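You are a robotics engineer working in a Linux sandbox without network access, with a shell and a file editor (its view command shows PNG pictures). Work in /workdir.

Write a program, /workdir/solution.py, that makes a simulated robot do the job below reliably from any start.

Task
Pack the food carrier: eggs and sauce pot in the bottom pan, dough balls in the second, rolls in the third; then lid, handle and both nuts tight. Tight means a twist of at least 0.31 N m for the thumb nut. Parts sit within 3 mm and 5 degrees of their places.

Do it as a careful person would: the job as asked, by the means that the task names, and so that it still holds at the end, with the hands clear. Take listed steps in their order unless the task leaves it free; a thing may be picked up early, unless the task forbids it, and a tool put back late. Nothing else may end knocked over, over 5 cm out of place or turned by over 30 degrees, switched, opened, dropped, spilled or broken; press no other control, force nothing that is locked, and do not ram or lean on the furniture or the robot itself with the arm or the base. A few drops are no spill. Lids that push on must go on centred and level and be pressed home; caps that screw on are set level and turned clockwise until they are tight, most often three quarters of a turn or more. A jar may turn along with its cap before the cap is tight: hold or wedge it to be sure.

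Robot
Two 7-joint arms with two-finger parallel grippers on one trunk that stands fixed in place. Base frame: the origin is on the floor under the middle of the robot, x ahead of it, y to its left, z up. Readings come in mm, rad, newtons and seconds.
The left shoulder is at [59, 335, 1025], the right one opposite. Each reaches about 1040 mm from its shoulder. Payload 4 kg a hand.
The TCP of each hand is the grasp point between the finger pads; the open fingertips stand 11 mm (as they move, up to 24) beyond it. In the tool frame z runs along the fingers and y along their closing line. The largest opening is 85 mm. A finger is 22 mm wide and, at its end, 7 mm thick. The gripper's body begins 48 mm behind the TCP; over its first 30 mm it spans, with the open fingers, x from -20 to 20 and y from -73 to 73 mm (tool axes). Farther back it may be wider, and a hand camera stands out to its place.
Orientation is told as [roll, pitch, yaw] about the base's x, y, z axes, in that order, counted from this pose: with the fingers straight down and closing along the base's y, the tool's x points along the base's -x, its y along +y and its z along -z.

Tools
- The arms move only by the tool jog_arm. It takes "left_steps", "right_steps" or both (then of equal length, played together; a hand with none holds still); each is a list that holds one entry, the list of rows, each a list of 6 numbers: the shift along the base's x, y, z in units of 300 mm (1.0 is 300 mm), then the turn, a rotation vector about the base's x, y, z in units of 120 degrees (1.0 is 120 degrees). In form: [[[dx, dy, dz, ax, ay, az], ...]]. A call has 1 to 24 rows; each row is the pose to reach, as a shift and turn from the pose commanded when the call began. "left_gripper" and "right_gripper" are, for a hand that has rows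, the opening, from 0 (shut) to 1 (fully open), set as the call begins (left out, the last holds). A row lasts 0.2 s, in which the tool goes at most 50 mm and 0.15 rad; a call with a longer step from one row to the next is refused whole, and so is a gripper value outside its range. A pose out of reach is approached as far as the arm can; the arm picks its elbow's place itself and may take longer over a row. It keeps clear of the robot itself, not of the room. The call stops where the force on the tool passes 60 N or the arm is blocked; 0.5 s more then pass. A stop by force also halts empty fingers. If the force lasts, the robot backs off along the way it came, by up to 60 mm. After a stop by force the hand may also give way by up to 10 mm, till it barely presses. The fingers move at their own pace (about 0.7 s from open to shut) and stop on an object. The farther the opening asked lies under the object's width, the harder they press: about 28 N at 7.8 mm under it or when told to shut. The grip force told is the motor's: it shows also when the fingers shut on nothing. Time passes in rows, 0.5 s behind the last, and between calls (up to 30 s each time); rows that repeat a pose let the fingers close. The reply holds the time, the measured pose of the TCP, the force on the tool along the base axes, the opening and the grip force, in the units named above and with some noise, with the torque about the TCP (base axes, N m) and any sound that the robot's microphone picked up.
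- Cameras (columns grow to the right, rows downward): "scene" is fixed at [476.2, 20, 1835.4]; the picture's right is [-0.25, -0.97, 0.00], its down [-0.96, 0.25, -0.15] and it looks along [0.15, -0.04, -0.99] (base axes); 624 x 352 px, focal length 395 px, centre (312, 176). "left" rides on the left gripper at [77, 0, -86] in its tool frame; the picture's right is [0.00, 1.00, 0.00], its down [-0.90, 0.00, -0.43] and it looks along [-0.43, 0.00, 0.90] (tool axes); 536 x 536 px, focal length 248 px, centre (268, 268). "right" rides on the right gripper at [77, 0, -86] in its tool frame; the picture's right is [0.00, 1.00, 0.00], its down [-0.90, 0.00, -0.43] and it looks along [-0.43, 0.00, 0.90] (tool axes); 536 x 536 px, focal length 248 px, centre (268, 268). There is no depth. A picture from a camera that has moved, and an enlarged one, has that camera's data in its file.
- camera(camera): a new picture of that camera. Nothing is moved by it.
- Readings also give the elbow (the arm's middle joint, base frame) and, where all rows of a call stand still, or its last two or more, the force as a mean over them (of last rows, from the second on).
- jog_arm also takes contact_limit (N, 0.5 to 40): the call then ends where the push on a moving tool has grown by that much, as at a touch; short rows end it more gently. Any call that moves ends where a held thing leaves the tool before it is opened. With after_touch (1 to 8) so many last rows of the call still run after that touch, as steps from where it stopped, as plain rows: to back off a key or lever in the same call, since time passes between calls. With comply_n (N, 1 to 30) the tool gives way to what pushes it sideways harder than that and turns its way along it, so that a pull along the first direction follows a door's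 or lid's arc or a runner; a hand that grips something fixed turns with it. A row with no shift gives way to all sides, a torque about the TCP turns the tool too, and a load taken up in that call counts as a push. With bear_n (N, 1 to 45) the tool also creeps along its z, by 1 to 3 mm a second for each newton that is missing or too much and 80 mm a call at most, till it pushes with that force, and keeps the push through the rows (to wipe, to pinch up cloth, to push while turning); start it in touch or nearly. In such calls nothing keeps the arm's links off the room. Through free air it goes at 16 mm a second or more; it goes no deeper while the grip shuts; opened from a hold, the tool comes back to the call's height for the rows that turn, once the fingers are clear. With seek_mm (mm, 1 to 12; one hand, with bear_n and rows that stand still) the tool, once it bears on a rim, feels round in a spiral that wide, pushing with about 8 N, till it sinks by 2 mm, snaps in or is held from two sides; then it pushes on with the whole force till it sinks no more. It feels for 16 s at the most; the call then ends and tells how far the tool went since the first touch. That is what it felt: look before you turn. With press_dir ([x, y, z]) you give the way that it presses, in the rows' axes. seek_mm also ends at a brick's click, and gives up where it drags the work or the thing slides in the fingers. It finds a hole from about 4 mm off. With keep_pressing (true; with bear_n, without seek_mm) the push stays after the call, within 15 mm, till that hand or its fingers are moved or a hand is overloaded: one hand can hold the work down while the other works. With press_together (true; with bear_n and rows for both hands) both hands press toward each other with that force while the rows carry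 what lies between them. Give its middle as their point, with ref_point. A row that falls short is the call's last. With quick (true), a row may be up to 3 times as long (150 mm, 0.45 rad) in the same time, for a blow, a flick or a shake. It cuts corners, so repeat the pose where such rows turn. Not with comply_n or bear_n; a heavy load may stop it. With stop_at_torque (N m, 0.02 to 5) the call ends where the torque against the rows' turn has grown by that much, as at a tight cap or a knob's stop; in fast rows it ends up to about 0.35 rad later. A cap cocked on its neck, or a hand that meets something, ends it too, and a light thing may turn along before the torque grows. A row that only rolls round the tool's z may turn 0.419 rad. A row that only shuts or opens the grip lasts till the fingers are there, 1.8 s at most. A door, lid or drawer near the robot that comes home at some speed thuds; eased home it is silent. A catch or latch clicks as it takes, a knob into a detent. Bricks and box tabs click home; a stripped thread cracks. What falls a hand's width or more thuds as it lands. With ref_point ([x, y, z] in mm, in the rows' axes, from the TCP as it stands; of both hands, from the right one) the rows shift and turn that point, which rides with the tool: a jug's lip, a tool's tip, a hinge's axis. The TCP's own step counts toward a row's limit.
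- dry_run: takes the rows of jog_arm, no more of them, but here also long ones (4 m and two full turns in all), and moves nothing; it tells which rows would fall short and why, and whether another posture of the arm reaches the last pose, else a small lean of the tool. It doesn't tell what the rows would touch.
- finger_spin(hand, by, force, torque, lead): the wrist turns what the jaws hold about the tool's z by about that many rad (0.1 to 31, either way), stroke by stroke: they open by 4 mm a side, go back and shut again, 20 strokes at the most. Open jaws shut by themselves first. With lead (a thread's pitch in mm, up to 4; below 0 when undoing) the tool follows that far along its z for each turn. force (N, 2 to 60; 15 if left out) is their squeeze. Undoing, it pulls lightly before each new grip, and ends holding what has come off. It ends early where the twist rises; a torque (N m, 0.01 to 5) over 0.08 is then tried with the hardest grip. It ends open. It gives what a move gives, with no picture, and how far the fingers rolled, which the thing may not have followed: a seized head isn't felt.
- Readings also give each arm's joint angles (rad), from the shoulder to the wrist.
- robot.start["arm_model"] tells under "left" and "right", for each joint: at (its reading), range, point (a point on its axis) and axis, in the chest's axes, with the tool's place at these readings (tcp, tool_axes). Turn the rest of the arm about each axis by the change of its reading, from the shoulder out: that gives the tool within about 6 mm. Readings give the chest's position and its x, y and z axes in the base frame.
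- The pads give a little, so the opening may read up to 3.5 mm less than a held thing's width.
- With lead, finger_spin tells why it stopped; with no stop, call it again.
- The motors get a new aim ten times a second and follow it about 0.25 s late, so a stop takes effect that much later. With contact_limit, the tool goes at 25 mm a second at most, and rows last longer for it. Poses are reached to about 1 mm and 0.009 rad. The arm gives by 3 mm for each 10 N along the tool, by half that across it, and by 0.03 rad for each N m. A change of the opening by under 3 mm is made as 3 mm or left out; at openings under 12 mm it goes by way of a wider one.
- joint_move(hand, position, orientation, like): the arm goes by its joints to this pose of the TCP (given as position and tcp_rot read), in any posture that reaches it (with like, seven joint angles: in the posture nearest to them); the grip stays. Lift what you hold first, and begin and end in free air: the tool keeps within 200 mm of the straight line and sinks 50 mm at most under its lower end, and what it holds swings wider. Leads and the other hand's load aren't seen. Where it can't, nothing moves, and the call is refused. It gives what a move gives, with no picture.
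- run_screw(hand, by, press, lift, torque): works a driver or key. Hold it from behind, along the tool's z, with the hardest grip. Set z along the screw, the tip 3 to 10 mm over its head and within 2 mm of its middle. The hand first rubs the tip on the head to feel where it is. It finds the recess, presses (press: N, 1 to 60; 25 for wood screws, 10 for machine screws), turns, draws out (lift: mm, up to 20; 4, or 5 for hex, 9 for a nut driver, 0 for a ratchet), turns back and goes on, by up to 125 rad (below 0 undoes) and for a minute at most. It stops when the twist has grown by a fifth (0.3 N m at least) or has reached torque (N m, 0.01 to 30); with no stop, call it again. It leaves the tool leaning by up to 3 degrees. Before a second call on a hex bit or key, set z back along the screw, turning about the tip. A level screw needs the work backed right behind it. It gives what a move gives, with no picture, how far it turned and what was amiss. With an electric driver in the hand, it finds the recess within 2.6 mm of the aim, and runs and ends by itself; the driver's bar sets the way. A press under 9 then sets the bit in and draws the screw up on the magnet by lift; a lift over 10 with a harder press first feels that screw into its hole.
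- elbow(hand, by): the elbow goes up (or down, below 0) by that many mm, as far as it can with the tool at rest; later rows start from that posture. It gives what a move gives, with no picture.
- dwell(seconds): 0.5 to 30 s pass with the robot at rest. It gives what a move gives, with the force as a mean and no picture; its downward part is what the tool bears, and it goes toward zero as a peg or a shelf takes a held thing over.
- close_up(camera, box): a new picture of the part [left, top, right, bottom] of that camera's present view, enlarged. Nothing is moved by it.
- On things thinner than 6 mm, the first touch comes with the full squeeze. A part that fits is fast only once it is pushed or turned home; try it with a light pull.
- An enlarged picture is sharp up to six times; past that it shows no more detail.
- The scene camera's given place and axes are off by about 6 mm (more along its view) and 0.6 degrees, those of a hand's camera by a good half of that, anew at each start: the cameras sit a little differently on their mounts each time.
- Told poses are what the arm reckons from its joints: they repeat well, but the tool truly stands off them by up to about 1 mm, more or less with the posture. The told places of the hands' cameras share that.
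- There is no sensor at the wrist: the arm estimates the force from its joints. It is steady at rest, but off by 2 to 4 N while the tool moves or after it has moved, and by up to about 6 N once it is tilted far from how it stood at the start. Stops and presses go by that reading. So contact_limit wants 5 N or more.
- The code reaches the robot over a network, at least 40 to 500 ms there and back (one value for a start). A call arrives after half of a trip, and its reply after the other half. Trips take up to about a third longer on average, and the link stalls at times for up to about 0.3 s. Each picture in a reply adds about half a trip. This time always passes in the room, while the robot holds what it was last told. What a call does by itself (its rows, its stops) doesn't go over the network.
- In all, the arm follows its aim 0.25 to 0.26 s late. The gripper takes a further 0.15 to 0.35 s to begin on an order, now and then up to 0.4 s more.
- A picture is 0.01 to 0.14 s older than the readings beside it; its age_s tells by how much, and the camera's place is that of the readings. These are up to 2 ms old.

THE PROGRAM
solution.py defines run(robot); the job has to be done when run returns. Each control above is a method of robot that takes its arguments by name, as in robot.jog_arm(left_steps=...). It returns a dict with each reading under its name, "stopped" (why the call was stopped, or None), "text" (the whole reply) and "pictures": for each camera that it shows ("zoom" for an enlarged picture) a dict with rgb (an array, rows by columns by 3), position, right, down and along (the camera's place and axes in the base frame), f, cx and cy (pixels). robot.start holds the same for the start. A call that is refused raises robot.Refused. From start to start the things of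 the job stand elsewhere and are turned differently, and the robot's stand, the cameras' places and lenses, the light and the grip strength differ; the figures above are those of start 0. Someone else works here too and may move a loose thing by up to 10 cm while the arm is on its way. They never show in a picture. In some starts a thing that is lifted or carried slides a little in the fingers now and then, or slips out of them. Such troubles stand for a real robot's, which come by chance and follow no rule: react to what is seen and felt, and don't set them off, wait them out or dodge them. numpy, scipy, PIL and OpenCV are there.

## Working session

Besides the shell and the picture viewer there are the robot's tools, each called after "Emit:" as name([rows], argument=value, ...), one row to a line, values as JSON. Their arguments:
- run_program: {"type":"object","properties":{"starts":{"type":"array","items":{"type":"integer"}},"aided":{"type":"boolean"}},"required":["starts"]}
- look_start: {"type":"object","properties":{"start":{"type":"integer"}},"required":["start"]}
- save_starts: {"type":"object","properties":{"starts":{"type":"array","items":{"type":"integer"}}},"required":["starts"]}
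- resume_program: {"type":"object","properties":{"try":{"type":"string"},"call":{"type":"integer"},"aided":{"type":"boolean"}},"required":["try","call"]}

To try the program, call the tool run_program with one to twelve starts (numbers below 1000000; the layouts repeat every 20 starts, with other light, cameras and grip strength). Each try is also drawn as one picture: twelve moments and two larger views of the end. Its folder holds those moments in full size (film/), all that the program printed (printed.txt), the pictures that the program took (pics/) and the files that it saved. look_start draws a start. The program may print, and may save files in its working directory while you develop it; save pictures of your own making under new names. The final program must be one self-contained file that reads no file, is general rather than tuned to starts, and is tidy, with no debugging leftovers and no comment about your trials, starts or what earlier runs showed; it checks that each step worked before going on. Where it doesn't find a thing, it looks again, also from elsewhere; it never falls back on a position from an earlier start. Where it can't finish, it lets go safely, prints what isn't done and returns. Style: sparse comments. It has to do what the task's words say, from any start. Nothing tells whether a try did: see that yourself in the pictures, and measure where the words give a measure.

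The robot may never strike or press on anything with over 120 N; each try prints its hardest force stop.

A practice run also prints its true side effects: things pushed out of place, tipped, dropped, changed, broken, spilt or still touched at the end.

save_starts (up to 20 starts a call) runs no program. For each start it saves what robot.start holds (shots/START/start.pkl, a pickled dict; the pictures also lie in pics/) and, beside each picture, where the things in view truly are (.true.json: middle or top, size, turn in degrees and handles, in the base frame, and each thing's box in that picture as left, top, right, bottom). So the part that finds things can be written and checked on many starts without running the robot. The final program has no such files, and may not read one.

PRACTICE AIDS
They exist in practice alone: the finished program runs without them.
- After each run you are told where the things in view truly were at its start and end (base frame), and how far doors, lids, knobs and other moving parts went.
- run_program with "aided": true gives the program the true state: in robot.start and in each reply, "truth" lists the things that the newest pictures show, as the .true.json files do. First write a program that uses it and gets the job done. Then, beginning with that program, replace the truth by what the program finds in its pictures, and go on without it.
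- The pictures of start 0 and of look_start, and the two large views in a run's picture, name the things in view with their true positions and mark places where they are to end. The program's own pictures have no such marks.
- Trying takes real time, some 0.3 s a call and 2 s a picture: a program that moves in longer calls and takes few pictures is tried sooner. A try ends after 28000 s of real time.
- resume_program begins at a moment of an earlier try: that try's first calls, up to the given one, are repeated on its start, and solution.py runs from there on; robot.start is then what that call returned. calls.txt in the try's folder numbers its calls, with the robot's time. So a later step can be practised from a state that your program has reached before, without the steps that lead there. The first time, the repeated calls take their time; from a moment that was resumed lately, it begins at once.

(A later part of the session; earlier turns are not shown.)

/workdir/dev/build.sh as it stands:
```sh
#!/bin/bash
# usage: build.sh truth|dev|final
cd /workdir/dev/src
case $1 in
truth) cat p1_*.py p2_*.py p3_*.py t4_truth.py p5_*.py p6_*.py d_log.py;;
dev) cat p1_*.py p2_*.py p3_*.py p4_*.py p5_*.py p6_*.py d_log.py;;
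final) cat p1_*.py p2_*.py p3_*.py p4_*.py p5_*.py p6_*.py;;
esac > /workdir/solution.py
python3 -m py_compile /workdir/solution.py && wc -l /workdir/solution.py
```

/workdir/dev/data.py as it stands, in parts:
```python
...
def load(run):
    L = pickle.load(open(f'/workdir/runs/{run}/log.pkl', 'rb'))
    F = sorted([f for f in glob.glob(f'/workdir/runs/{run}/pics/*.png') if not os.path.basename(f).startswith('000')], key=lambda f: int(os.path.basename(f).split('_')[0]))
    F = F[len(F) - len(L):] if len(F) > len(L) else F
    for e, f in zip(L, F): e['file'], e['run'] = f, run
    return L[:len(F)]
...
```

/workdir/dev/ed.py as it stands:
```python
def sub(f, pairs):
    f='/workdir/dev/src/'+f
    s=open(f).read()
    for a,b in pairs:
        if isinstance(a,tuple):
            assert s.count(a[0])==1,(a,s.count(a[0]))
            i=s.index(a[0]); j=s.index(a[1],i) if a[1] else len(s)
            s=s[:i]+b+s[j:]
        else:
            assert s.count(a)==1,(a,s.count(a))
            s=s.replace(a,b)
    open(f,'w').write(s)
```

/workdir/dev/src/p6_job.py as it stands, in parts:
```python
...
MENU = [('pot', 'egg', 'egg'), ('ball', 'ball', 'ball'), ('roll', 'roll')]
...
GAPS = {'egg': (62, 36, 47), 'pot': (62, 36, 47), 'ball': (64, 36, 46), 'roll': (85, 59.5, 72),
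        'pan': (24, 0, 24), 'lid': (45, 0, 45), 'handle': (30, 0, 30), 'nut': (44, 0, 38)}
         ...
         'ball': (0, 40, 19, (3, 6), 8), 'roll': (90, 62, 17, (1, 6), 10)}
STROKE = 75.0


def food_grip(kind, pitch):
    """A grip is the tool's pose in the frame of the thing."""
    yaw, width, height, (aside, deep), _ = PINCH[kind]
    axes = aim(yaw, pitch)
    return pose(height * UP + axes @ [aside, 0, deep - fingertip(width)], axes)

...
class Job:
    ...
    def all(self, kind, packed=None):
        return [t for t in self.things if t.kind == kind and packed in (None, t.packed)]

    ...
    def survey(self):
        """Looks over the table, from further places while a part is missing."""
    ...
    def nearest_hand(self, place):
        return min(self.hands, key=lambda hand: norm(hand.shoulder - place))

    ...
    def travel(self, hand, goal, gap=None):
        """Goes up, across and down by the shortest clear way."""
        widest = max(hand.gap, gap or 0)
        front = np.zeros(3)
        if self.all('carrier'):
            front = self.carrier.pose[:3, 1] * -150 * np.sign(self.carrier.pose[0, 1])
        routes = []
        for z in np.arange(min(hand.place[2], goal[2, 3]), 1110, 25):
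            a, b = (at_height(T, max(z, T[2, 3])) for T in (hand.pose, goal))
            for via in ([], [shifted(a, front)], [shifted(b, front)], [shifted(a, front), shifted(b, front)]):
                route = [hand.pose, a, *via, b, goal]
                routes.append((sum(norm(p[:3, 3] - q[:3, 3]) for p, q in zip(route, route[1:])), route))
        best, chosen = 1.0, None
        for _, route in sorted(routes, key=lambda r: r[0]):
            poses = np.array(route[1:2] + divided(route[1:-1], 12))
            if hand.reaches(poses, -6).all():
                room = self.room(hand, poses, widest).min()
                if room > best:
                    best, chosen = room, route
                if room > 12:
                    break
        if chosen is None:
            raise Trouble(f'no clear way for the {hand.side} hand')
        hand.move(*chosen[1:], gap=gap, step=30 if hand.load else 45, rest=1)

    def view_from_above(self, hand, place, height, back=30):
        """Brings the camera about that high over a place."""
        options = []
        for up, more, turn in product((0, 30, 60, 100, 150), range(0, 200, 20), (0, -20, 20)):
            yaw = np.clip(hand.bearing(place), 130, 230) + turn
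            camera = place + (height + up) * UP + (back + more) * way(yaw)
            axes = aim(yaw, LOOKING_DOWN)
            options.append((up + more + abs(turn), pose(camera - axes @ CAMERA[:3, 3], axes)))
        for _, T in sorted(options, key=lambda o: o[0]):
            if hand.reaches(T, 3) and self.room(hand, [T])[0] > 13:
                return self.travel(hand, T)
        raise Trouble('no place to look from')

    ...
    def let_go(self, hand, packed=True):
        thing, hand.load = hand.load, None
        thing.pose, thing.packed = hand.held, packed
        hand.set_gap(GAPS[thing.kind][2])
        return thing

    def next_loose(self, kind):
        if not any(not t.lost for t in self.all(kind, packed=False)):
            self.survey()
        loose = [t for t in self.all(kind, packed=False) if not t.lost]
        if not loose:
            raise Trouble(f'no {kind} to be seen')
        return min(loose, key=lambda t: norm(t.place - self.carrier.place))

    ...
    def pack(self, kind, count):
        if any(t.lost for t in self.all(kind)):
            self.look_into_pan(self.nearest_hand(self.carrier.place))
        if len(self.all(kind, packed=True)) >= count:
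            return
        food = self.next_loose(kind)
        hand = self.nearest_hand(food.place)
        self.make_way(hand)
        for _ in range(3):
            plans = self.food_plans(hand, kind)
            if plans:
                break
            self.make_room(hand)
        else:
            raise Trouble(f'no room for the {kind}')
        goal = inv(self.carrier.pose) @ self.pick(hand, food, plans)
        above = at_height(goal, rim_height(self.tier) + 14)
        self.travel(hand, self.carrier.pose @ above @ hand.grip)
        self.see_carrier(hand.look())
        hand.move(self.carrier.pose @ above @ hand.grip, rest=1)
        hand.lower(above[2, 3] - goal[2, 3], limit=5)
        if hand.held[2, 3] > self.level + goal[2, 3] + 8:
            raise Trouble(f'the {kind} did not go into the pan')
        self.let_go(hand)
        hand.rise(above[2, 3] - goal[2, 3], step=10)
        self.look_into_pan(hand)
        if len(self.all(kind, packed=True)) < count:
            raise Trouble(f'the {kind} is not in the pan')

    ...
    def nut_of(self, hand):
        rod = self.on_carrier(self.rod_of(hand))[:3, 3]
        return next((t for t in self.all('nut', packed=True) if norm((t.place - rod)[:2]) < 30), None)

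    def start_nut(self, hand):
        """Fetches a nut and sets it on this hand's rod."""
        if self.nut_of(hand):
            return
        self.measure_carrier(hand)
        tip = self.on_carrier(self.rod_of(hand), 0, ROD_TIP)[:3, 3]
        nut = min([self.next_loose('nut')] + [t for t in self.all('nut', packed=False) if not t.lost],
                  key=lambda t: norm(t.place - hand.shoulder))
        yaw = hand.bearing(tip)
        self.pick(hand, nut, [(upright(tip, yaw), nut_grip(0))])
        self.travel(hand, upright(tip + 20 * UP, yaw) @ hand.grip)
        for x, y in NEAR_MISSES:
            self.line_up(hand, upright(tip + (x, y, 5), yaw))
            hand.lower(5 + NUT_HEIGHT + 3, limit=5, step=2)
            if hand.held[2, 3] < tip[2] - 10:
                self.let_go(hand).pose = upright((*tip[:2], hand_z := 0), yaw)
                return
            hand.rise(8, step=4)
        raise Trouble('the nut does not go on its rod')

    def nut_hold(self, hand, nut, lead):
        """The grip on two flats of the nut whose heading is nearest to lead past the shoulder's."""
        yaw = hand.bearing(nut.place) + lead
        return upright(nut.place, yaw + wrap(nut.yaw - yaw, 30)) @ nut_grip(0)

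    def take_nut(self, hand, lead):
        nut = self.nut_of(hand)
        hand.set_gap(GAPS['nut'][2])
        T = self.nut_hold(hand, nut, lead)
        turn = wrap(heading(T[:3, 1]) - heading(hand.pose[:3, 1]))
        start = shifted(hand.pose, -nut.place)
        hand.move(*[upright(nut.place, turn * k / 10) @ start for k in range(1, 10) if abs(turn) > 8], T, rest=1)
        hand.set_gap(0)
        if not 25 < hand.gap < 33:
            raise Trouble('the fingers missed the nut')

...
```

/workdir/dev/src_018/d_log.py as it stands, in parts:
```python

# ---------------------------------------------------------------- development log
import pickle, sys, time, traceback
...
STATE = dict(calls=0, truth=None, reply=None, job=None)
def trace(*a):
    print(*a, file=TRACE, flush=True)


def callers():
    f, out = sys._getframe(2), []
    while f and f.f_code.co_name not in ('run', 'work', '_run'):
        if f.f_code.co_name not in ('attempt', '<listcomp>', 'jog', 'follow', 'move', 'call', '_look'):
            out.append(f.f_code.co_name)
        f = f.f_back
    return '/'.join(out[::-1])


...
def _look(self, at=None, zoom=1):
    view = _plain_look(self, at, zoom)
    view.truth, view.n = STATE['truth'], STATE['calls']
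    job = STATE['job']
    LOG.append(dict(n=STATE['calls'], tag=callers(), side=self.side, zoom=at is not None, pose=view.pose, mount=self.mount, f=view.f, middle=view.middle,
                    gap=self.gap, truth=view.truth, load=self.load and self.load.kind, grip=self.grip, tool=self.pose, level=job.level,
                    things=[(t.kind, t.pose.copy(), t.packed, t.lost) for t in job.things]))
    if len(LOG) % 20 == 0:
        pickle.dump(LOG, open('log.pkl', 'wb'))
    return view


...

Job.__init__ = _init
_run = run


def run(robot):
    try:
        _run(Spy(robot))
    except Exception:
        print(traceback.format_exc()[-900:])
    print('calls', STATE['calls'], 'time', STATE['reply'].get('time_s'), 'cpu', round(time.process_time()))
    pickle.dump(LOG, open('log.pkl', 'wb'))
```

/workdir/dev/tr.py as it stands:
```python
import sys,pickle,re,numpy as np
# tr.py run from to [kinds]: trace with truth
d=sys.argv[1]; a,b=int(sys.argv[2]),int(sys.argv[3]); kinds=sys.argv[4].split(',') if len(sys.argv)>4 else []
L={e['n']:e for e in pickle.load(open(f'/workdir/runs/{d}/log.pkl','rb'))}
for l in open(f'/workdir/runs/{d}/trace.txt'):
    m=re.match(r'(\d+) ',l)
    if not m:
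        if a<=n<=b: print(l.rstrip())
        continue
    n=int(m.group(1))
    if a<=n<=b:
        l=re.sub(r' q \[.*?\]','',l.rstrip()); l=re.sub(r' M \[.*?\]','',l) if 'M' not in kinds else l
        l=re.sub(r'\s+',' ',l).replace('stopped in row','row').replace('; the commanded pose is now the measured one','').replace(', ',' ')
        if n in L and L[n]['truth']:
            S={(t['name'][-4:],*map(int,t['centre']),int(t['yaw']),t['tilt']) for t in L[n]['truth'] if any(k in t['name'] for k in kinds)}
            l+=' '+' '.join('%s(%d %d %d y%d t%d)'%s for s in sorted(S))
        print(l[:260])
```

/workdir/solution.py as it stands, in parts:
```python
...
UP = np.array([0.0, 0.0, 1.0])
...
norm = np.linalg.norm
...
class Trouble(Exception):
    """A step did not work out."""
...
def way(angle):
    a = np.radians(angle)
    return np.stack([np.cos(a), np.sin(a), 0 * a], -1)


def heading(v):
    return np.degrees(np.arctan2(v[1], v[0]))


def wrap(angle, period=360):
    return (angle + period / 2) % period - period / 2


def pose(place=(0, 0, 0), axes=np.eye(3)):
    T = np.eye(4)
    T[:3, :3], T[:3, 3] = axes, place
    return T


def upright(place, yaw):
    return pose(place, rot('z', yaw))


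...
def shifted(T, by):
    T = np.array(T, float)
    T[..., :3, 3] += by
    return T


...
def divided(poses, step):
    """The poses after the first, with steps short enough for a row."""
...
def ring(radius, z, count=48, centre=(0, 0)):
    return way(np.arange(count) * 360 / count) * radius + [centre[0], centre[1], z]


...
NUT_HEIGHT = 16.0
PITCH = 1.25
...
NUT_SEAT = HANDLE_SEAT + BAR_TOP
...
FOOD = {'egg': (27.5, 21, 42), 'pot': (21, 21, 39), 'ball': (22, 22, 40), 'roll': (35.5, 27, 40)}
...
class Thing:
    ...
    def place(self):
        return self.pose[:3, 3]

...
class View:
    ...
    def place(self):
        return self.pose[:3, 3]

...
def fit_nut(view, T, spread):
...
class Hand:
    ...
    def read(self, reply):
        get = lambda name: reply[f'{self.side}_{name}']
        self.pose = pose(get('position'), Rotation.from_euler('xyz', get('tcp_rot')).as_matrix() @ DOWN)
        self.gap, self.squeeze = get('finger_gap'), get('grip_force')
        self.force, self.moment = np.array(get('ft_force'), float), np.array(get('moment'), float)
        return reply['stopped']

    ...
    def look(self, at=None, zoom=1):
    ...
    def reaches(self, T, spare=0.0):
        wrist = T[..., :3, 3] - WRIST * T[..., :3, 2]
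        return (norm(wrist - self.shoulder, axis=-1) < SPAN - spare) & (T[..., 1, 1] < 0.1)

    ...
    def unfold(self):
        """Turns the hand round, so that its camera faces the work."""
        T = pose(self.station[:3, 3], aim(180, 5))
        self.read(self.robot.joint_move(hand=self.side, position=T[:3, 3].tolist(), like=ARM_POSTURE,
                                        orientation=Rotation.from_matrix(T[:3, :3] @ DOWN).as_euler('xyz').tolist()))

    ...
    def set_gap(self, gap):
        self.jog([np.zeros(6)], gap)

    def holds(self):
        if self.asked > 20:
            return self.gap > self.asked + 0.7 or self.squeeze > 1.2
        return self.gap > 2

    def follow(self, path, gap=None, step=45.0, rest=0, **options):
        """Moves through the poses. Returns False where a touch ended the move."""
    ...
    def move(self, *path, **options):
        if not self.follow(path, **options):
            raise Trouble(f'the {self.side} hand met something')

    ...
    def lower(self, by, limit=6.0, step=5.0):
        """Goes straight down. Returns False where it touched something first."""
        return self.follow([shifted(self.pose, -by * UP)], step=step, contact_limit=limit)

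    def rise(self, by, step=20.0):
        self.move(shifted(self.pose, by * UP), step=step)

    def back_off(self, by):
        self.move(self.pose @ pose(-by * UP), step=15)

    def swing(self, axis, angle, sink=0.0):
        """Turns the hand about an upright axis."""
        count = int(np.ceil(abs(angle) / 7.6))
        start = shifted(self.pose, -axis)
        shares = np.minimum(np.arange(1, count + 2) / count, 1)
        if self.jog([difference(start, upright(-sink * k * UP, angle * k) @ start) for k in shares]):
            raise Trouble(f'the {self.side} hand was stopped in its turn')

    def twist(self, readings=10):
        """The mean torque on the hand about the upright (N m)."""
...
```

```bash
cd /workdir; cat > tmp/e1.py <<'EOF'
exec(open('/workdir/dev/ed.py').read())
sub('p6_job.py',[
("STROKE = 75.0\n","""STROKE = 75.0
SPOTS = np.array([(x, y, 0) for x, y in product(range(-45, 46, 3), repeat=2) if np.hypot(x, y) < 47])
NEAR_MISSES = [(0, 0), *1.4 * way(np.array([0, 180, 60, 240, 120, 300]))[:, :2]]


def girth(kind):
    return np.vstack([ring(1, 20, 24), 20 * UP]) * [*FOOD[kind][:2], 1]
"""),
("""                self.let_go(hand).pose = upright((*tip[:2], hand_z := 0), yaw)
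                return
""","""                self.let_go(hand)
                return hand.back_off(50)
"""),
(("    def take_nut(self",None),'''    def see_nut(self, hand):
        """Measures this hand's nut. Returns how far its flats have turned, within 15 degrees."""
        nut = self.nut_of(hand)
        seen = fit_nut(hand.look(nut.place + NUT_HEIGHT * UP, 3), nut.pose, (3, 3, 1, 0, 0, 10))
        turned = wrap(heading(seen[:3, 0]) - nut.yaw, 30)
        nut.pose = upright((*seen[:2, 3], nut.place[2]), nut.yaw + turned)
        return turned

    def reach_for_nut(self, hand, lead):
        nut = self.nut_of(hand)
        self.travel(hand, self.nut_hold(hand, nut, lead) @ pose(-45 * UP), GAPS['nut'][2])
        self.see_nut(hand)
        T = self.nut_hold(hand, nut, lead)
        hand.move(T @ pose(-40 * UP))
        if not hand.follow([T], step=5, contact_limit=6):
            raise Trouble('the fingers landed on the nut')
        self.take_nut(hand, lead)

    def take_nut(self, hand, lead):
        nut = self.nut_of(hand)
        hand.set_gap(GAPS['nut'][2])
        T = self.nut_hold(hand, nut, lead)
        turn = wrap(heading(T[:3, 1]) - heading(hand.pose[:3, 1]))
        start = shifted(hand.pose, -nut.place)
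        hand.move(*[upright(nut.place, turn * k / 10) @ start for k in range(1, 10) if abs(turn) > 8], T, rest=1)
        hand.set_gap(0)
        if not 25 < hand.gap < 33:
            raise Trouble('the fingers missed the nut')

    def stroke(self, hand):
        """Turns the nut on, and ends holding it from this hand's side. Returns whether the nut stayed put."""
        nut = self.nut_of(hand)
        if hand.side == 'left':
            self.take_nut(hand, STROKE / 2)
        sink = np.clip(nut.place[2] - self.level - NUT_SEAT, 0, PITCH * STROKE / 360)
        hand.swing(nut.place, -STROKE, sink)
        stuck = abs(self.see_nut(hand)) < 4
        nut.pose = shifted(nut.pose, -sink * (not stuck) * UP)
        if hand.side == 'right':
            self.take_nut(hand, STROKE / 2)
        return stuck

    def twist_borne(self, hand, lead):
        """The twist that the nut bears without turning (N m)."""
        self.take_nut(hand, lead)
        before, twists = hand.twist(), []
        for _ in range(3):
            hand.swing(self.nut_of(hand).place, -5)
            twists.append(hand.twist() - before)
        print('twists', hand.side, np.round(twists, 2).tolist())
        return max(twists) if abs(self.see_nut(hand)) < 4 else 0

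    def tighten(self):
        """The hands turn their nuts in turn, so that one of them always holds the carrier still."""
        leads = dict(zip(self.hands, (-STROKE / 2, STROKE / 2)))
        for hand in self.hands:
            self.reach_for_nut(hand, leads[hand])
        stuck = dict.fromkeys(self.hands, 0)
        for hand in self.hands * 40:
            if stuck[hand] < 2:
                stuck[hand] = stuck[hand] + 1 if self.stroke(hand) else 0
        twists = [self.twist_borne(hand, leads[hand] + 10 * (hand.side == 'left')) for hand in self.hands]
        for hand in self.hands:
            hand.set_gap(GAPS['nut'][2])
        for hand in self.hands:
            hand.back_off(50)
        if min(stuck.values()) < 2:
            raise Trouble('a nut does not come tight')
        if max(self.nut_of(hand).place[2] for hand in self.hands) > self.level + NUT_SEAT + 2.5:
            raise Trouble('a nut binds above its seat')

    # ------------------------------------------------------------ the whole

    def put_down(self, hand):
        """Sets the load back where it was taken."""
        self.travel(hand, shifted(hand.load.pose @ hand.grip, 40 * UP))
        hand.lower(42, limit=5)
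        self.let_go(hand, packed=False)
        hand.rise(60)

    def free_hands(self):
        for hand in self.hands:
            hand.set_gap(hand.asked)
            if hand.load and hand.holds():
                self.put_down(hand)
            elif hand.load:
                hand.load.lost, hand.load = True, None
            elif hand.asked < 20:
                hand.set_gap(hand.gap + 10)

    def attempt(self, step, *args):
        for tries_left in range(3, -1, -1):
            try:
                return step(*args)
            except Trouble as trouble:
                if not tries_left:
                    raise
                print(f'{self.todo[0]}: {trouble}; trying again')
            self.free_hands()
            self.survey()

    def work(self):
        for hand in self.hands:
            hand.unfold()
        self.survey()
        self.attempt(self.measure_carrier, self.nearest_hand(self.next_loose('pot').place))
        for tier, foods in enumerate(MENU):
            if tier:
                self.attempt(self.stack_pan, tier)
                self.todo.pop(0)
            for i, kind in enumerate(foods):
                self.attempt(self.pack, kind, foods[:i + 1].count(kind))
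            self.todo.pop(0)
        for step in (self.put_lid, self.put_handle):
            self.attempt(step)
            self.todo.pop(0)
        for hand in self.hands:
            self.attempt(self.start_nut, hand)
        self.attempt(self.tighten)
        self.todo.pop(0)

    def withdraw(self):
        self.free_hands()
        for hand in self.hands:
            self.travel(hand, hand.station, 85)


def run(robot):
    job = Job(robot)
    for part in (job.work, job.withdraw):
        try:
            part()
        except (Trouble, robot.Refused) as trouble:
            print(f'Stopped: {trouble}')
    print('Not done: ' + ', '.join(job.todo) if job.todo else 'The carrier is packed.')
'''),
(("        best, chosen = 1.0, None","    def view_from_above"),'''        best, chosen = min(1.0, self.room(hand, [hand.pose], widest)[0] - 0.5), None
        for _, route in sorted(routes, key=lambda r: r[0]):
            poses = np.array(route[1:2] + divided(route[1:-1], 12))
            if hand.reaches(poses[norm(poses[:, :3, 3] - hand.place, axis=1) > 20], -6).all():
                room = self.room(hand, poses, widest).min()
                if room > best:
                    best, chosen = room, route
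                if room > 12:
                    break
        if chosen is None:
            raise Trouble(f'no clear way for the {hand.side} hand')
        hand.move(*chosen[1:], gap=gap, step=30 if hand.load else 45, rest=1)

'''),
])
sub('d_log.py',[
("tool=self.pose, level=job.level,","tool=self.pose,"),
("('attempt', '<listcomp>', 'jog', 'follow', 'move', 'call', '_look')","('attempt', '<listcomp>', '<genexpr>', 'jog', 'follow', 'move', 'call', '_look')"),
("""Job.__init__ = _init
""","""Job.__init__ = _init
_plain_trouble = Trouble.__init__


def _trouble(self, text):
    trace('TROUBLE', text)
    _plain_trouble(self, f'{text} [call {STATE["calls"]}]')


Trouble.__init__ = _trouble
"""),
])
EOF
python3 tmp/e1.py; dev/build.sh dev
cat > dev/lint.py <<'EOF'
import ast,builtins,sys
src=open('/workdir/solution.py').read(); t=ast.parse(src)
defined=set(dir(builtins)); used={}
for n in ast.walk(t):
    if isinstance(n,(ast.FunctionDef,ast.ClassDef)): defined.add(n.name)
    elif isinstance(n,ast.arg): defined.add(n.arg)
    elif isinstance(n,ast.alias): defined.add((n.asname or n.name).split('.')[0])
    elif isinstance(n,ast.ExceptHandler) and n.name: defined.add(n.name)
    elif isinstance(n,ast.Name):
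        if isinstance(n.ctx,ast.Store): defined.add(n.id)
        else: used[n.id]=n.lineno
attrs={n.attr for n in ast.walk(t) if isinstance(n,ast.Attribute) and isinstance(n.ctx,ast.Load)}
stored={n.attr for n in ast.walk(t) if isinstance(n,ast.Attribute) and isinstance(n.ctx,ast.Store)}
print('undefined',{k:v for k,v in used.items() if k not in defined})
print('unused',[k for k in defined-set(dir(builtins)) if k not in used and k not in attrs])
print('attrs',{n.attr for n in ast.walk(t) if isinstance(n,ast.Attribute) and isinstance(n.value,ast.Name) and n.value.id in('self','hand','job','view') and n.attr not in defined|stored})
print('long',[i+1 for i,l in enumerate(src.split('\n')) if len(l)>120 and i<src[:src.find('development log')].count('\n')])
EOF
python3 dev/lint.py
```

```text
1641 /workdir/solution.py
undefined {}
unused ['_', '__getattr__']
attrs set()
long [621]
```

Emit:
run_program(starts=[1,2,3,4,5,6], aided=true)

```text
start 1: the program ran to its end; ended at 1072 s after 688 calls; force stops 0; side effects: carrier ball broken; picture: runs/023_start1/film.png
truly, at the start (base frame, mm): stacking pan middle [629.0, 305.0, 757.0], turned -90.0 degrees; stacking pan middle [799.0, 305.0, 757.0], turned -90.0 degrees; boiled egg middle [594.0, -113.0, 748.0], turned -88.0 degrees; boiled egg middle [594.0, -198.0, 748.0], turned -88.0 degrees; sauce pot middle [594.0, -280.0, 747.0], turned -90.0 degrees; dough ball middle [678.0, -107.0, 745.0], turned -84.0 degrees; dough ball middle [678.0, -182.0, 745.0], turned -84.0 degrees; dough ball middle [678.0, -257.0, 745.0], turned -84.0 degrees; knotted roll middle [674.0, -345.0, 748.0], turned -90.0 degrees; knotted roll middle [764.0, -345.0, 748.0], turned -90.0 degrees; carrier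 lid middle [804.0, -175.0, 742.0], turned -90.0 degrees; carrier handle middle [744.0, 450.0, 763.0], turned 0.0 degrees; thumb nut middle [614.0, 140.0, 736.0], turned -90.0 degrees; thumb nut middle [614.0, 75.0, 736.0], turned -90.0 degrees; carrier parts board middle [714.0, 40.0, 725.0], turned -90.0 degrees; bottom pan middle [789.0, 40.0, 839.0], turned -90.0 degrees
truly, at the end (base frame, mm): stacking pan middle [794.0, 38.0, 871.0], turned -90.0 degrees; stacking pan middle [793.0, 38.0, 818.0], turned -90.0 degrees; carrier lid middle [796.0, 39.0, 908.0], turned -74.0 degrees; carrier handle middle [794.0, 39.0, 937.0], turned -90.0 degrees; thumb nut middle [793.0, 121.0, 937.0], turned -83.0 degrees; thumb nut middle [794.0, -45.0, 937.0], turned -120.0 degrees; carrier parts board middle [715.0, 40.0, 725.0], turned -90.0 degrees; bottom pan middle [794.0, 38.0, 839.0], turned -90.0 degrees
dough balls: the ball slipped out [call 135]; trying again
twists left [-0.06, 0.02, -0.1]
twists right [0.2, 0.09, 0.14]
The carrier is packed.
calls 688 time 1071.9 cpu 50

start 2: the program ran to its end; ended at 1115 s after 680 calls; force stops 0; side effects: none; picture: runs/023_start2/film.png
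truly, at the start (base frame, mm): stacking pan middle [629.0, 305.0, 757.0], turned -90.0 degrees; stacking pan middle [799.0, 305.0, 757.0], turned -90.0 degrees; boiled egg middle [594.0, -113.0, 748.0], turned -88.0 degrees; boiled egg middle [594.0, -198.0, 748.0], turned -88.0 degrees; sauce pot middle [594.0, -280.0, 747.0], turned -90.0 degrees; dough ball middle [678.0, -107.0, 745.0], turned -84.0 degrees; dough ball middle [678.0, -182.0, 745.0], turned -84.0 degrees; dough ball middle [678.0, -257.0, 745.0], turned -84.0 degrees; knotted roll middle [674.0, -345.0, 748.0], turned -90.0 degrees; knotted roll middle [764.0, -345.0, 748.0], turned -90.0 degrees; carrier lid middle [804.0, -175.0, 742.0], turned -90.0 degrees; carrier handle middle [744.0, 450.0, 763.0], turned 0.0 degrees; thumb nut middle [614.0, 140.0, 736.0], turned -90.0 degrees; thumb nut middle [614.0, 75.0, 736.0], turned -90.0 degrees; carrier parts board middle [714.0, 40.0, 725.0], turned -90.0 degrees; bottom pan middle [789.0, 40.0, 839.0], turned -90.0 degrees
truly, at the end (base frame, mm): stacking pan middle [791.0, 39.0, 871.0], turned -89.0 degrees; stacking pan middle [791.0, 39.0, 818.0], turned -89.0 degrees; boiled egg middle [786.0, 67.0, 759.0], turned -113.0 degrees; sauce pot middle [756.0, 24.0, 759.0], turned -61.0 degrees; carrier lid middle [790.0, 40.0, 908.0], turned -71.0 degrees; carrier handle middle [791.0, 40.0, 937.0], turned -89.0 degrees; thumb nut middle [788.0, 122.0, 937.0], turned -79.0 degrees; thumb nut middle [791.0, -44.0, 937.0], turned -115.0 degrees; carrier parts board middle [714.0, 40.0, 725.0], turned -90.0 degrees; bottom pan middle [790.0, 39.0, 839.0], turned -89.0 degrees
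lid: the lid slipped out [call 231]; trying again
twists left [-0.22, -0.3, -0.27]
twists right [0.31, 0.27, 0.24]
The carrier is packed.
calls 680 time 1115.4 cpu 49

start 3: the program ran to its end; ended at 1234 s after 715 calls; force stops 0; side effects: none; picture: runs/023_start3/film.png
truly, at the start (base frame, mm): stacking pan middle [629.0, 305.0, 757.0], turned -90.0 degrees; stacking pan middle [799.0, 305.0, 757.0], turned -90.0 degrees; boiled egg middle [594.0, -113.0, 748.0], turned -88.0 degrees; boiled egg middle [594.0, -198.0, 748.0], turned -88.0 degrees; sauce pot middle [594.0, -280.0, 747.0], turned -90.0 degrees; dough ball middle [678.0, -107.0, 745.0], turned -84.0 degrees; dough ball middle [678.0, -182.0, 745.0], turned -84.0 degrees; dough ball middle [678.0, -257.0, 745.0], turned -84.0 degrees; knotted roll middle [674.0, -345.0, 748.0], turned -90.0 degrees; knotted roll middle [764.0, -345.0, 748.0], turned -90.0 degrees; carrier lid middle [804.0, -175.0, 742.0], turned -90.0 degrees; carrier handle middle [744.0, 450.0, 763.0], turned 0.0 degrees; thumb nut middle [614.0, 140.0, 736.0], turned -90.0 degrees; thumb nut middle [614.0, 75.0, 736.0], turned -90.0 degrees
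truly, at the end (base frame, mm): stacking pan middle [791.0, 38.0, 871.0], turned -90.0 degrees; stacking pan middle [792.0, 38.0, 818.0], turned -90.0 degrees; carrier lid middle [792.0, 39.0, 908.0], turned -74.0 degrees; carrier handle middle [791.0, 39.0, 937.0], turned -91.0 degrees; thumb nut middle [792.0, 121.0, 937.0], turned -73.0 degrees; thumb nut middle [791.0, -45.0, 937.0], turned -114.0 degrees; carrier parts board middle [714.0, 39.0, 725.0], turned -90.0 degrees; bottom pan middle [791.0, 38.0, 839.0], turned -90.0 degrees
handle: the handle slipped out [call 256]; trying again
twists left [-0.01, -0.14, -0.17]
twists right [0.42, 0.36, 0.3]
The carrier is packed.
calls 715 time 1234.0 cpu 54

start 4: the program ran to its end; ended at 1174 s after 706 calls; force stops 0; side effects: none; picture: runs/023_start4/film.png
truly, at the start (base frame, mm): stacking pan middle [629.0, 305.0, 757.0], turned -90.0 degrees; stacking pan middle [799.0, 305.0, 757.0], turned -90.0 degrees; boiled egg middle [594.0, -113.0, 748.0], turned -88.0 degrees; boiled egg middle [594.0, -198.0, 748.0], turned -88.0 degrees; sauce pot middle [594.0, -280.0, 747.0], turned -90.0 degrees; dough ball middle [678.0, -107.0, 745.0], turned -84.0 degrees; dough ball middle [678.0, -182.0, 745.0], turned -84.0 degrees; dough ball middle [678.0, -257.0, 745.0], turned -84.0 degrees; knotted roll middle [674.0, -345.0, 748.0], turned -90.0 degrees; knotted roll middle [764.0, -345.0, 748.0], turned -90.0 degrees; carrier lid middle [804.0, -175.0, 742.0], turned -90.0 degrees; carrier handle middle [744.0, 450.0, 763.0], turned 0.0 degrees; thumb nut middle [614.0, 140.0, 736.0], turned -90.0 degrees; thumb nut middle [614.0, 75.0, 736.0], turned -90.0 degrees; carrier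 parts board middle [714.0, 40.0, 725.0], turned -90.0 degrees
truly, at the end (base frame, mm): stacking pan middle [792.0, 38.0, 871.0], turned -90.0 degrees; stacking pan middle [792.0, 37.0, 818.0], turned -90.0 degrees; carrier lid middle [793.0, 38.0, 908.0], turned -75.0 degrees; carrier handle middle [792.0, 38.0, 937.0], turned -90.0 degrees; thumb nut middle [792.0, 121.0, 937.0], turned -82.0 degrees; thumb nut middle [791.0, -45.0, 937.0], turned -113.0 degrees; carrier parts board middle [715.0, 40.0, 725.0], turned -90.0 degrees; bottom pan middle [792.0, 38.0, 839.0], turned -90.0 degrees
twists left [-0.11, -0.08, -0.17]
twists right [0.14, 0.26, 0.29]
The carrier is packed.
calls 706 time 1174.2 cpu 52

start 5: the program ran to its end; ended at 1243 s after 694 calls; force stops 0; side effects: none; picture: runs/023_start5/film.png
truly, at the start (base frame, mm): stacking pan middle [629.0, 305.0, 757.0], turned -90.0 degrees; stacking pan middle [799.0, 305.0, 757.0], turned -90.0 degrees; boiled egg middle [594.0, -113.0, 748.0], turned -88.0 degrees; boiled egg middle [594.0, -198.0, 748.0], turned -88.0 degrees; sauce pot middle [594.0, -280.0, 747.0], turned -90.0 degrees; dough ball middle [678.0, -107.0, 745.0], turned -84.0 degrees; dough ball middle [678.0, -182.0, 745.0], turned -84.0 degrees; dough ball middle [678.0, -257.0, 745.0], turned -84.0 degrees; knotted roll middle [674.0, -345.0, 748.0], turned -90.0 degrees; knotted roll middle [764.0, -345.0, 748.0], turned -90.0 degrees; carrier lid middle [804.0, -175.0, 742.0], turned -90.0 degrees; carrier handle middle [744.0, 450.0, 763.0], turned 0.0 degrees; thumb nut middle [614.0, 140.0, 736.0], turned -90.0 degrees; thumb nut middle [614.0, 75.0, 736.0], turned -90.0 degrees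; carrier parts board middle [714.0, 40.0, 725.0], turned -90.0 degrees
truly, at the end (base frame, mm): stacking pan middle [793.0, 39.0, 871.0], turned -90.0 degrees; stacking pan middle [793.0, 38.0, 818.0], turned -90.0 degrees; carrier lid middle [794.0, 39.0, 908.0], turned -78.0 degrees; carrier handle middle [793.0, 39.0, 937.0], turned -90.0 degrees; thumb nut middle [792.0, 121.0, 937.0], turned -79.0 degrees; thumb nut middle [793.0, -45.0, 937.0], turned -122.0 degrees; carrier parts board middle [715.0, 40.0, 725.0], turned -90.0 degrees; bottom pan middle [792.0, 38.0, 839.0], turned -90.0 degrees
rolls: the roll is not in the pan [call 226]; trying again
twists left [-0.11, -0.04, -0.47]
twists right [0.36, 0.52, 0.5]
The carrier is packed.
calls 694 time 1242.4 cpu 51

start 6: the program ran to its end; ended at 413 s after 290 calls; force stops 0; side effects: none; picture: runs/023_start6/film.png
truly, at the start (base frame, mm): stacking pan middle [629.0, 305.0, 757.0], turned -90.0 degrees; stacking pan middle [799.0, 305.0, 757.0], turned -90.0 degrees; boiled egg middle [594.0, -113.0, 748.0], turned -88.0 degrees; boiled egg middle [594.0, -198.0, 748.0], turned -88.0 degrees; sauce pot middle [594.0, -280.0, 747.0], turned -90.0 degrees; dough ball middle [678.0, -107.0, 745.0], turned -84.0 degrees; dough ball middle [678.0, -182.0, 745.0], turned -84.0 degrees; dough ball middle [678.0, -257.0, 745.0], turned -84.0 degrees; knotted roll middle [674.0, -345.0, 748.0], turned -90.0 degrees; knotted roll middle [764.0, -345.0, 748.0], turned -90.0 degrees; carrier lid middle [804.0, -175.0, 742.0], turned -90.0 degrees; carrier handle middle [744.0, 450.0, 763.0], turned 0.0 degrees; thumb nut middle [614.0, 140.0, 736.0], turned -90.0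 degrees; thumb nut middle [614.0, 75.0, 736.0], turned -90.0 degrees; carrier parts board middle [714.0, 40.0, 725.0], turned -90.0 degrees
truly, at the end (base frame, mm): stacking pan middle [629.0, 305.0, 757.0], turned -90.0 degrees; stacking pan middle [789.0, 39.0, 818.0], turned -90.0 degrees; dough ball middle [762.0, 21.0, 808.0], turned -73.0 degrees; dough ball middle [699.0, -189.0, 744.0], turned -75.0 degrees; dough ball middle [678.0, -257.0, 745.0], turned -84.0 degrees; knotted roll middle [674.0, -345.0, 748.0], turned -90.0 degrees; knotted roll middle [764.0, -345.0, 748.0], turned -90.0 degrees; carrier lid middle [804.0, -175.0, 742.0], turned -90.0 degrees; carrier handle middle [744.0, 450.0, 763.0], turned 0.0 degrees; thumb nut middle [614.0, 140.0, 736.0], turned -90.0 degrees; thumb nut middle [614.0, 75.0, 736.0], turned -90.0 degrees; carrier parts board middle [714.0, 40.0, 725.0], turned -90.0 degrees; bottom pan middle [789.0, 40.0, 839.0], turned -90.0 degrees
dough balls: the ball slipped out [call 125]; trying again
dough balls: could not take the ball [call 185]; trying again
dough balls: could not take the ball [call 245]; trying again
Stopped: the ball slipped out [call 286]
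Not done: dough balls, third pan, rolls, lid, handle, nuts
calls 290 time 413.3 cpu 32
```

```bash
cd /workdir; python3 dev/tr.py 023_start6 100 150 "dough" | cut -c1-215; echo; python3 dev/tr.py 023_start1 112 137 "dough" | cut -c1-215
```

```text
100 None camera right pack/pick/look ball(678 -257 745 y-84 t18) ball(678 -182 745 y-84 t18) ball(678 -107 745 y-84 t18)
101 178.4 jog r pack/pick/travel 4 p [676.8 -107.4 796.7] [ -0.3 18.1 -165. ] F [-1.5 0.3 0.7] gap 64.4 0.1
102 None camera right pack/pick/look ball(678 -257 745 y-84 t18) ball(678 -182 745 y-84 t18) ball(678 -107 745 y-84 t18)
103 179.5 jog r pack/pick 1 p [676.6 -105.9 797.0] [ 0.3 17.9 -164.8] F [0.1 0.2 -0.5] gap 64.4 0.1
104 181.6 jog r pack/pick/lower 7 p [676.9 -106.6 763.2] [ 0.2 17.9 -164.9] F [-2.1 1.5 0.5] gap 64.4 0.0
105 183.0 jog r pack/pick/set_gap 1 p [677.0 -106.7 763.5] [ 0.3 18. -164.9] F [-2.5 1.0 1.1] gap 38.0 3.7
106 184.3 jog r pack/pick/rise 3 p [676.3 -106.2 793.4] [ 0.2 18. -164.9] F [-1.2 0.3 -2.7] gap 38.0 3.5
107 187.5 jog r pack/travel 12 p [754.9 21.7 896.1] [ 0.1 18.2 -153.2] F [-1.5 0.5 -0.6] gap 38.0 3.1
108 None camera right pack/look ball(678 -257 745 y-84 t18) ball(678 -182 745 y-84 t18) ball(756 22 878 y-73 t17)
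109 188.8 jog r pack 2 p [754.2 24.0 895.5] [ -0.2 17.8 -153.3] F [-0.7 0.4 0.0] gap 38.0 3.1
110 191.9 jog r pack/lower 12 p [754.6 23.4 835.3] [ -0.2 17.8 -153.3] F [-2.1 -0.4 -0.2] gap 38.0 3.2
111 193.1 jog r pack/let_go/set_gap 1 p [754.8 23.6 836.6] [ -0.2 17.8 -153.3] F [-1.3 -1.5 -0.2] gap 46.4 0.0
112 195.0 jog r pack/rise 6 p [754.1 23.7 896.2] [ -0.2 17.7 -153.3] F [-0.4 -0.9 -2.2] gap 46.4 0.0
113 196.7 jog r pack/look_into_pan/view_from_above/travel 4 p [734.4 10.4 912.1] [ -0.1 25.7 -152.7] F [-1.4 1.5 -0.8] gap 46.4 0.0
114 None camera right pack/look_into_pan/look ball(678 -257 745 y-84 t18) ball(678 -182 745 y-84 t18) ball(762 21 808 y-73 t33)
115 None close_up right pack/look_into_pan/look ball(678 -257 745 y-84 t18) ball(678 -182 745 y-84 t18) ball(762 21 808 y-73 t33)
116 200.8 jog r pack/pick/travel 8 p [672.4 -183.2 833.5] [ 0.1 29.6 -179.9] F [0.6 -1.3 -0.9] gap 64.4 0.1
117 None camera right pack/pick/look ball(678 -257 745 y-84 t18) ball(678 -182 745 y-84 t18) ball(762 21 808 y-73 t33)
118 202.7 jog r pack/pick/travel 4 p [672.8 -181.4 796.7] [ 0.2 30.1 -179.8] F [0.1 0.9 0.1] gap 64.4 0.1
119 None camera right pack/pick/look ball(678 -257 745 y-84 t18) ball(678 -182 745 y-84 t18) ball(762 21 808 y-73 t33)
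120 203.8 jog r pack/pick 1 p [672.8 -181.4 796.8] [ 0.2 30.1 179.7] F [0.6 -0.3 -1.0] gap 64.4 0.1
121 205.8 jog r pack/pick/lower 7 p [672.6 -181.7 762.2] [ 0.2 30.1 179.7] F [-0.2 0.0 0.1] gap 64.4 0.0
122 207.9 jog r pack/pick/set_gap 1 p [672.3 -181.5 762.9] [ -0.1 30.2 179.5] F [-0.4 -1.0 1.4] gap 36.0 8.3
123 208.6 jog r pack/pick/rise 3 p [671.9 -181.7 772.2] [ -0.1 30.1 179.6] F [-0.2 0.0 -1.1] gap 39.6 8.8 STOP row 2 (right hand): the held thing left the tool; the commanded pose is now the
124 210.1 jog r pack/pick/rise 3 p [672.4 -182.1 793.2] [ -0.1 30.2 179.5] F [-0.4 -0.3 0.0] gap 37.6 0.1 STOP row 3 (right hand): the held thing left the tool; the commanded pose is now the
125 211.0 jog r pack/pick/rise 1 p [672.4 -182.0 793.0] [ -0.1 30.2 179.5] F [-0.4 0.3 -0.1] gap 36.7 0.0
TROUBLE the ball slipped out
126 211.8 jog l free_hands/set_gap 1 p [539.8 268.0 1009.9] [ 0.1 25.3 180. ] F [2.0 -3.0 0.7] gap 23.9 0.1
127 212.7 jog r free_hands/set_gap 1 p [672.4 -182.0 793.0] [ -0.1 30.2 179.5] F [-0.5 0.2 -0.1] gap 36.7 0.1
128 215.1 jog l survey/travel 4 p [539.8 268.0 1010.0] [ 0.1 25.3 180. ] F [2.0 -2.6 0.6] gap 84.8 0.0
129 218.3 jog r survey/travel 9 p [539.6 -266.9 1009.9] [ -0.1 25.5 179.7] F [0.8 0.3 -1.5] gap 85.1 0.1
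130 None camera left survey/look ball(678 -257 745 y-84 t18) ball(696 -189 745 y-80 t55) ball(762 21 808 y-73 t33)
131 None camera right survey/look ball(678 -257 745 y-84 t18) ball(696 -189 745 y-80 t55) ball(762 21 808 y-73 t33)
132 222.7 jog r pack/pick/travel 9 p [691.3 -193.5 833.4] [ 0.2 30.1 -149.6] F [-1.5 -0.4 -1.1] gap 64.4 0.0
133 None camera right pack/pick/look ball(678 -257 745 y-84 t18) ball(696 -189 745 y-80 t55) ball(762 21 808 y-73 t33)
134 224.5 jog r pack/pick/travel 4 p [689.7 -190.9 796.7] [ 0. 29.9 -150.2] F [-0.5 -0.4 -0.7] gap 64.4 0.1
135 None camera right pack/pick/look ball(678 -257 745 y-84 t18) ball(696 -189 745 y-80 t55) ball(762 21 808 y-73 t33)
136 225.6 jog r pack/pick 1 p [689.5 -192.1 796.7] [ 0. 29.9 -149.7] F [-1.3 0.3 -0.8] gap 64.4 0.1
137 227.6 jog r pack/pick/lower 7 p [690.1 -191.7 762.6] [ 0. 29.9 -149.7] F [0.4 0.3 -0.8] gap 64.4 0.0
138 229.1 jog r pack/pick/set_gap 1 p [690.0 -191.7 763.6] [ 0. 29.9 -149.7] F [0.5 0.5 -0.9] gap 36.7 1.1
139 230.3 jog r pack/pick/set_gap 1 p [689.9 -191.7 762.4] [ 0. 29.9 -149.7] F [0.8 0.9 -1.4] gap 64.4 0.1
140 231.5 jog r pack/pick/rise 3 p [689.9 -191.9 823.2] [ 0.1 29.9 -149.7] F [-0.9 1.3 -1.6] gap 64.8 0.1
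141 233.0 jog r pack/pick/travel 4 p [689.7 -191.6 833.8] [ 0.1 29.9 -150.1] F [-1.1 1.1 -1.6] gap 64.8 0.1
142 None camera right pack/pick/look ball(678 -257 745 y-84 t18) ball(696 -189 745 y-80 t55) ball(762 21 808 y-73 t33)
143 234.8 jog r pack/pick/travel 4 p [689.9 -191.1 796.4] [ -0.4 30.3 -149.9] F [-1.5 -0.5 0.3] gap 64.4 0.1
144 None camera right pack/pick/look ball(678 -257 745 y-84 t18) ball(696 -189 745 y-80 t55) ball(762 21 808 y-73 t33)
145 235.9 jog r pack/pick 1 p [690.0 -191.1 796.6] [ 0.1 30. -150.2] F [-0.9 -0.7 -0.8] gap 64.8 0.1
146 237.9 jog r pack/pick/lower 7 p [689.7 -190.8 762.0] [ 0.1 30. -150.1] F [0.2 0.1 -0.1] gap 64.4 0.1
147 239.9 jog r pack/pick/set_gap 1 p [690.2 -191.3 762.8] [ 0.1 30. -150.1] F [-0.3 -0.3 -0.9] gap 36.4 0.1 STOP row 1 (right hand): the held thing left the tool; the commanded pose is now the
148 241.1 jog r pack/pick/set_gap 1 p [690.2 -191.3 762.8] [ 0.1 30. -150.1] F [-0.3 -0.3 -0.9] gap 64.1 0.0
149 242.4 jog r pack/pick/rise 3 p [690.0 -191.5 822.8] [ 0.2 30. -150.1] F [-1.3 1.2 -1.1] gap 64.1 0.0
150 243.9 jog r pack/pick/travel 4 p [689.9 -191.4 833.7] [ 0.1 30. -150.1] F [-0.8 0.4 -0.8] gap 64.1 0.1

112 None camera right pack/pick/look ball(678 -257 745 y-84 t18) ball(678 -182 745 y-84 t18) ball(761 25 808 y-77 t33)
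113 192.4 jog r pack/pick/travel 4 p [672.3 -182.0 797.1] [ -0.3 30. 179.9] F [-0.1 -1.3 0.5] gap 64.4 0.1
114 None camera right pack/pick/look ball(678 -257 745 y-84 t18) ball(678 -182 745 y-84 t18) ball(761 25 808 y-77 t33)
115 193.4 jog r pack/pick 1 p [671.0 -181.9 797.0] [ -0.3 30. 179.9] F [0.3 -0.8 0.5] gap 64.4 0.0
116 195.4 jog r pack/pick/lower 7 p [671.1 -181.7 762.6] [ -0.2 30. 179.9] F [-0.2 -1.1 1.9] gap 64.4 0.1
117 197.3 jog r pack/pick/set_gap 1 p [671.0 -182.1 762.8] [ -0.2 30. 179.9] F [-0.5 -1.2 2.3] gap 37.3 4.1
118 198.4 jog r pack/pick/rise 3 p [671.1 -182.0 792.2] [ -0.2 30. 179.9] F [-1.1 -1.1 -1.6] gap 37.3 4.6
119 202.8 jog r pack/travel 18 p [789.2 66.5 895.5] [ 0. 29.9 -122.8] F [-2.7 -1.6 -2.6] gap 37.3 4.5
120 None camera right pack/look ball(678 -257 745 y-84 t18) ball(761 25 808 y-77 t33) ball(793 73 878 y-27 t17)
121 204.0 jog r pack 2 p [788.1 66.2 894.6] [ 0. 29.9 -124.7] F [-1.7 0.1 -1.9] gap 37.3 4.1
122 207.0 jog r pack/lower 12 p [788.8 66.2 834.6] [ 0. 29.9 -124.7] F [0.0 -0.6 2.8] gap 37.3 3.8
123 208.2 jog r pack/let_go/set_gap 1 p [788.7 66.3 835.4] [ 0. 29.9 -124.7] F [-0.6 -1.6 2.6] gap 46.5 0.2
124 209.9 jog r pack/rise 6 p [788.9 66.6 895.7] [ 0.1 29.9 -124.7] F [-0.5 -0.9 -1.4] gap 46.5 0.0
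125 212.0 jog r pack/look_into_pan/view_from_above/travel 7 p [731.7 9.9 911.2] [ -0.3 25.6 -152.9] F [1.2 -1.8 -0.6] gap 46.5 0.1
126 None camera right pack/look_into_pan/look ball(678 -257 745 y-84 t18) ball(761 25 808 y-77 t33) ball(794 75 808 y-26 t27)
127 None close_up right pack/look_into_pan/look ball(678 -257 745 y-84 t18) ball(761 25 808 y-77 t33) ball(794 75 808 y-26 t27)
128 215.8 jog r pack/pick/travel 10 p [672.8 -256.1 833.4] [ 0.3 29.8 -180. ] F [-1.1 -0.6 -0.6] gap 64.4 0.0
129 None camera right pack/pick/look ball(678 -257 745 y-84 t18) ball(761 25 808 y-77 t33) ball(794 75 808 y-26 t27)
130 217.4 jog r pack/pick/travel 4 p [671.2 -257.1 797.0] [ 0.2 30.4 180. ] F [-1.5 -0.7 -0.1] gap 64.4 0.0
131 None camera right pack/pick/look ball(678 -257 745 y-84 t18) ball(761 25 808 y-77 t33) ball(794 75 808 y-26 t27)
132 218.4 jog r pack/pick 1 p [672.5 -257.3 797.2] [ -0.2 29.8 -179.8] F [-0.8 -1.2 0.1] gap 64.4 0.1
133 220.4 jog r pack/pick/lower 7 p [672.2 -257.4 762.1] [ -0.2 29.8 -179.7] F [0.1 -1.5 2.3] gap 64.4 0.1
134 221.6 jog r pack/pick/set_gap 1 p [672.0 -257.8 762.3] [ -0.2 29.8 -179.7] F [-0.2 -1.9 3.2] gap 36.8 7.7
135 222.6 jog r pack/pick/rise 3 p [672.2 -257.0 792.0] [ -0.1 29.8 -179.7] F [1.0 -0.3 -0.5] gap 36.1 0.1 STOP row 3 (right hand): the held thing left the tool; the commanded pose is now the
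TROUBLE the ball slipped out
136 223.4 jog l free_hands/set_gap 1 p [540.2 267.9 1009.3] [ -0.1 25.6 179.9] F [-2.1 -0.6 0.8] gap 23.9 0.1
137 224.2 jog r free_hands/set_gap 1 p [672.2 -257.0 792.1] [ -0.1 29.8 -179.7] F [1.0 -0.1 -0.2] gap 35.6 0.0
```

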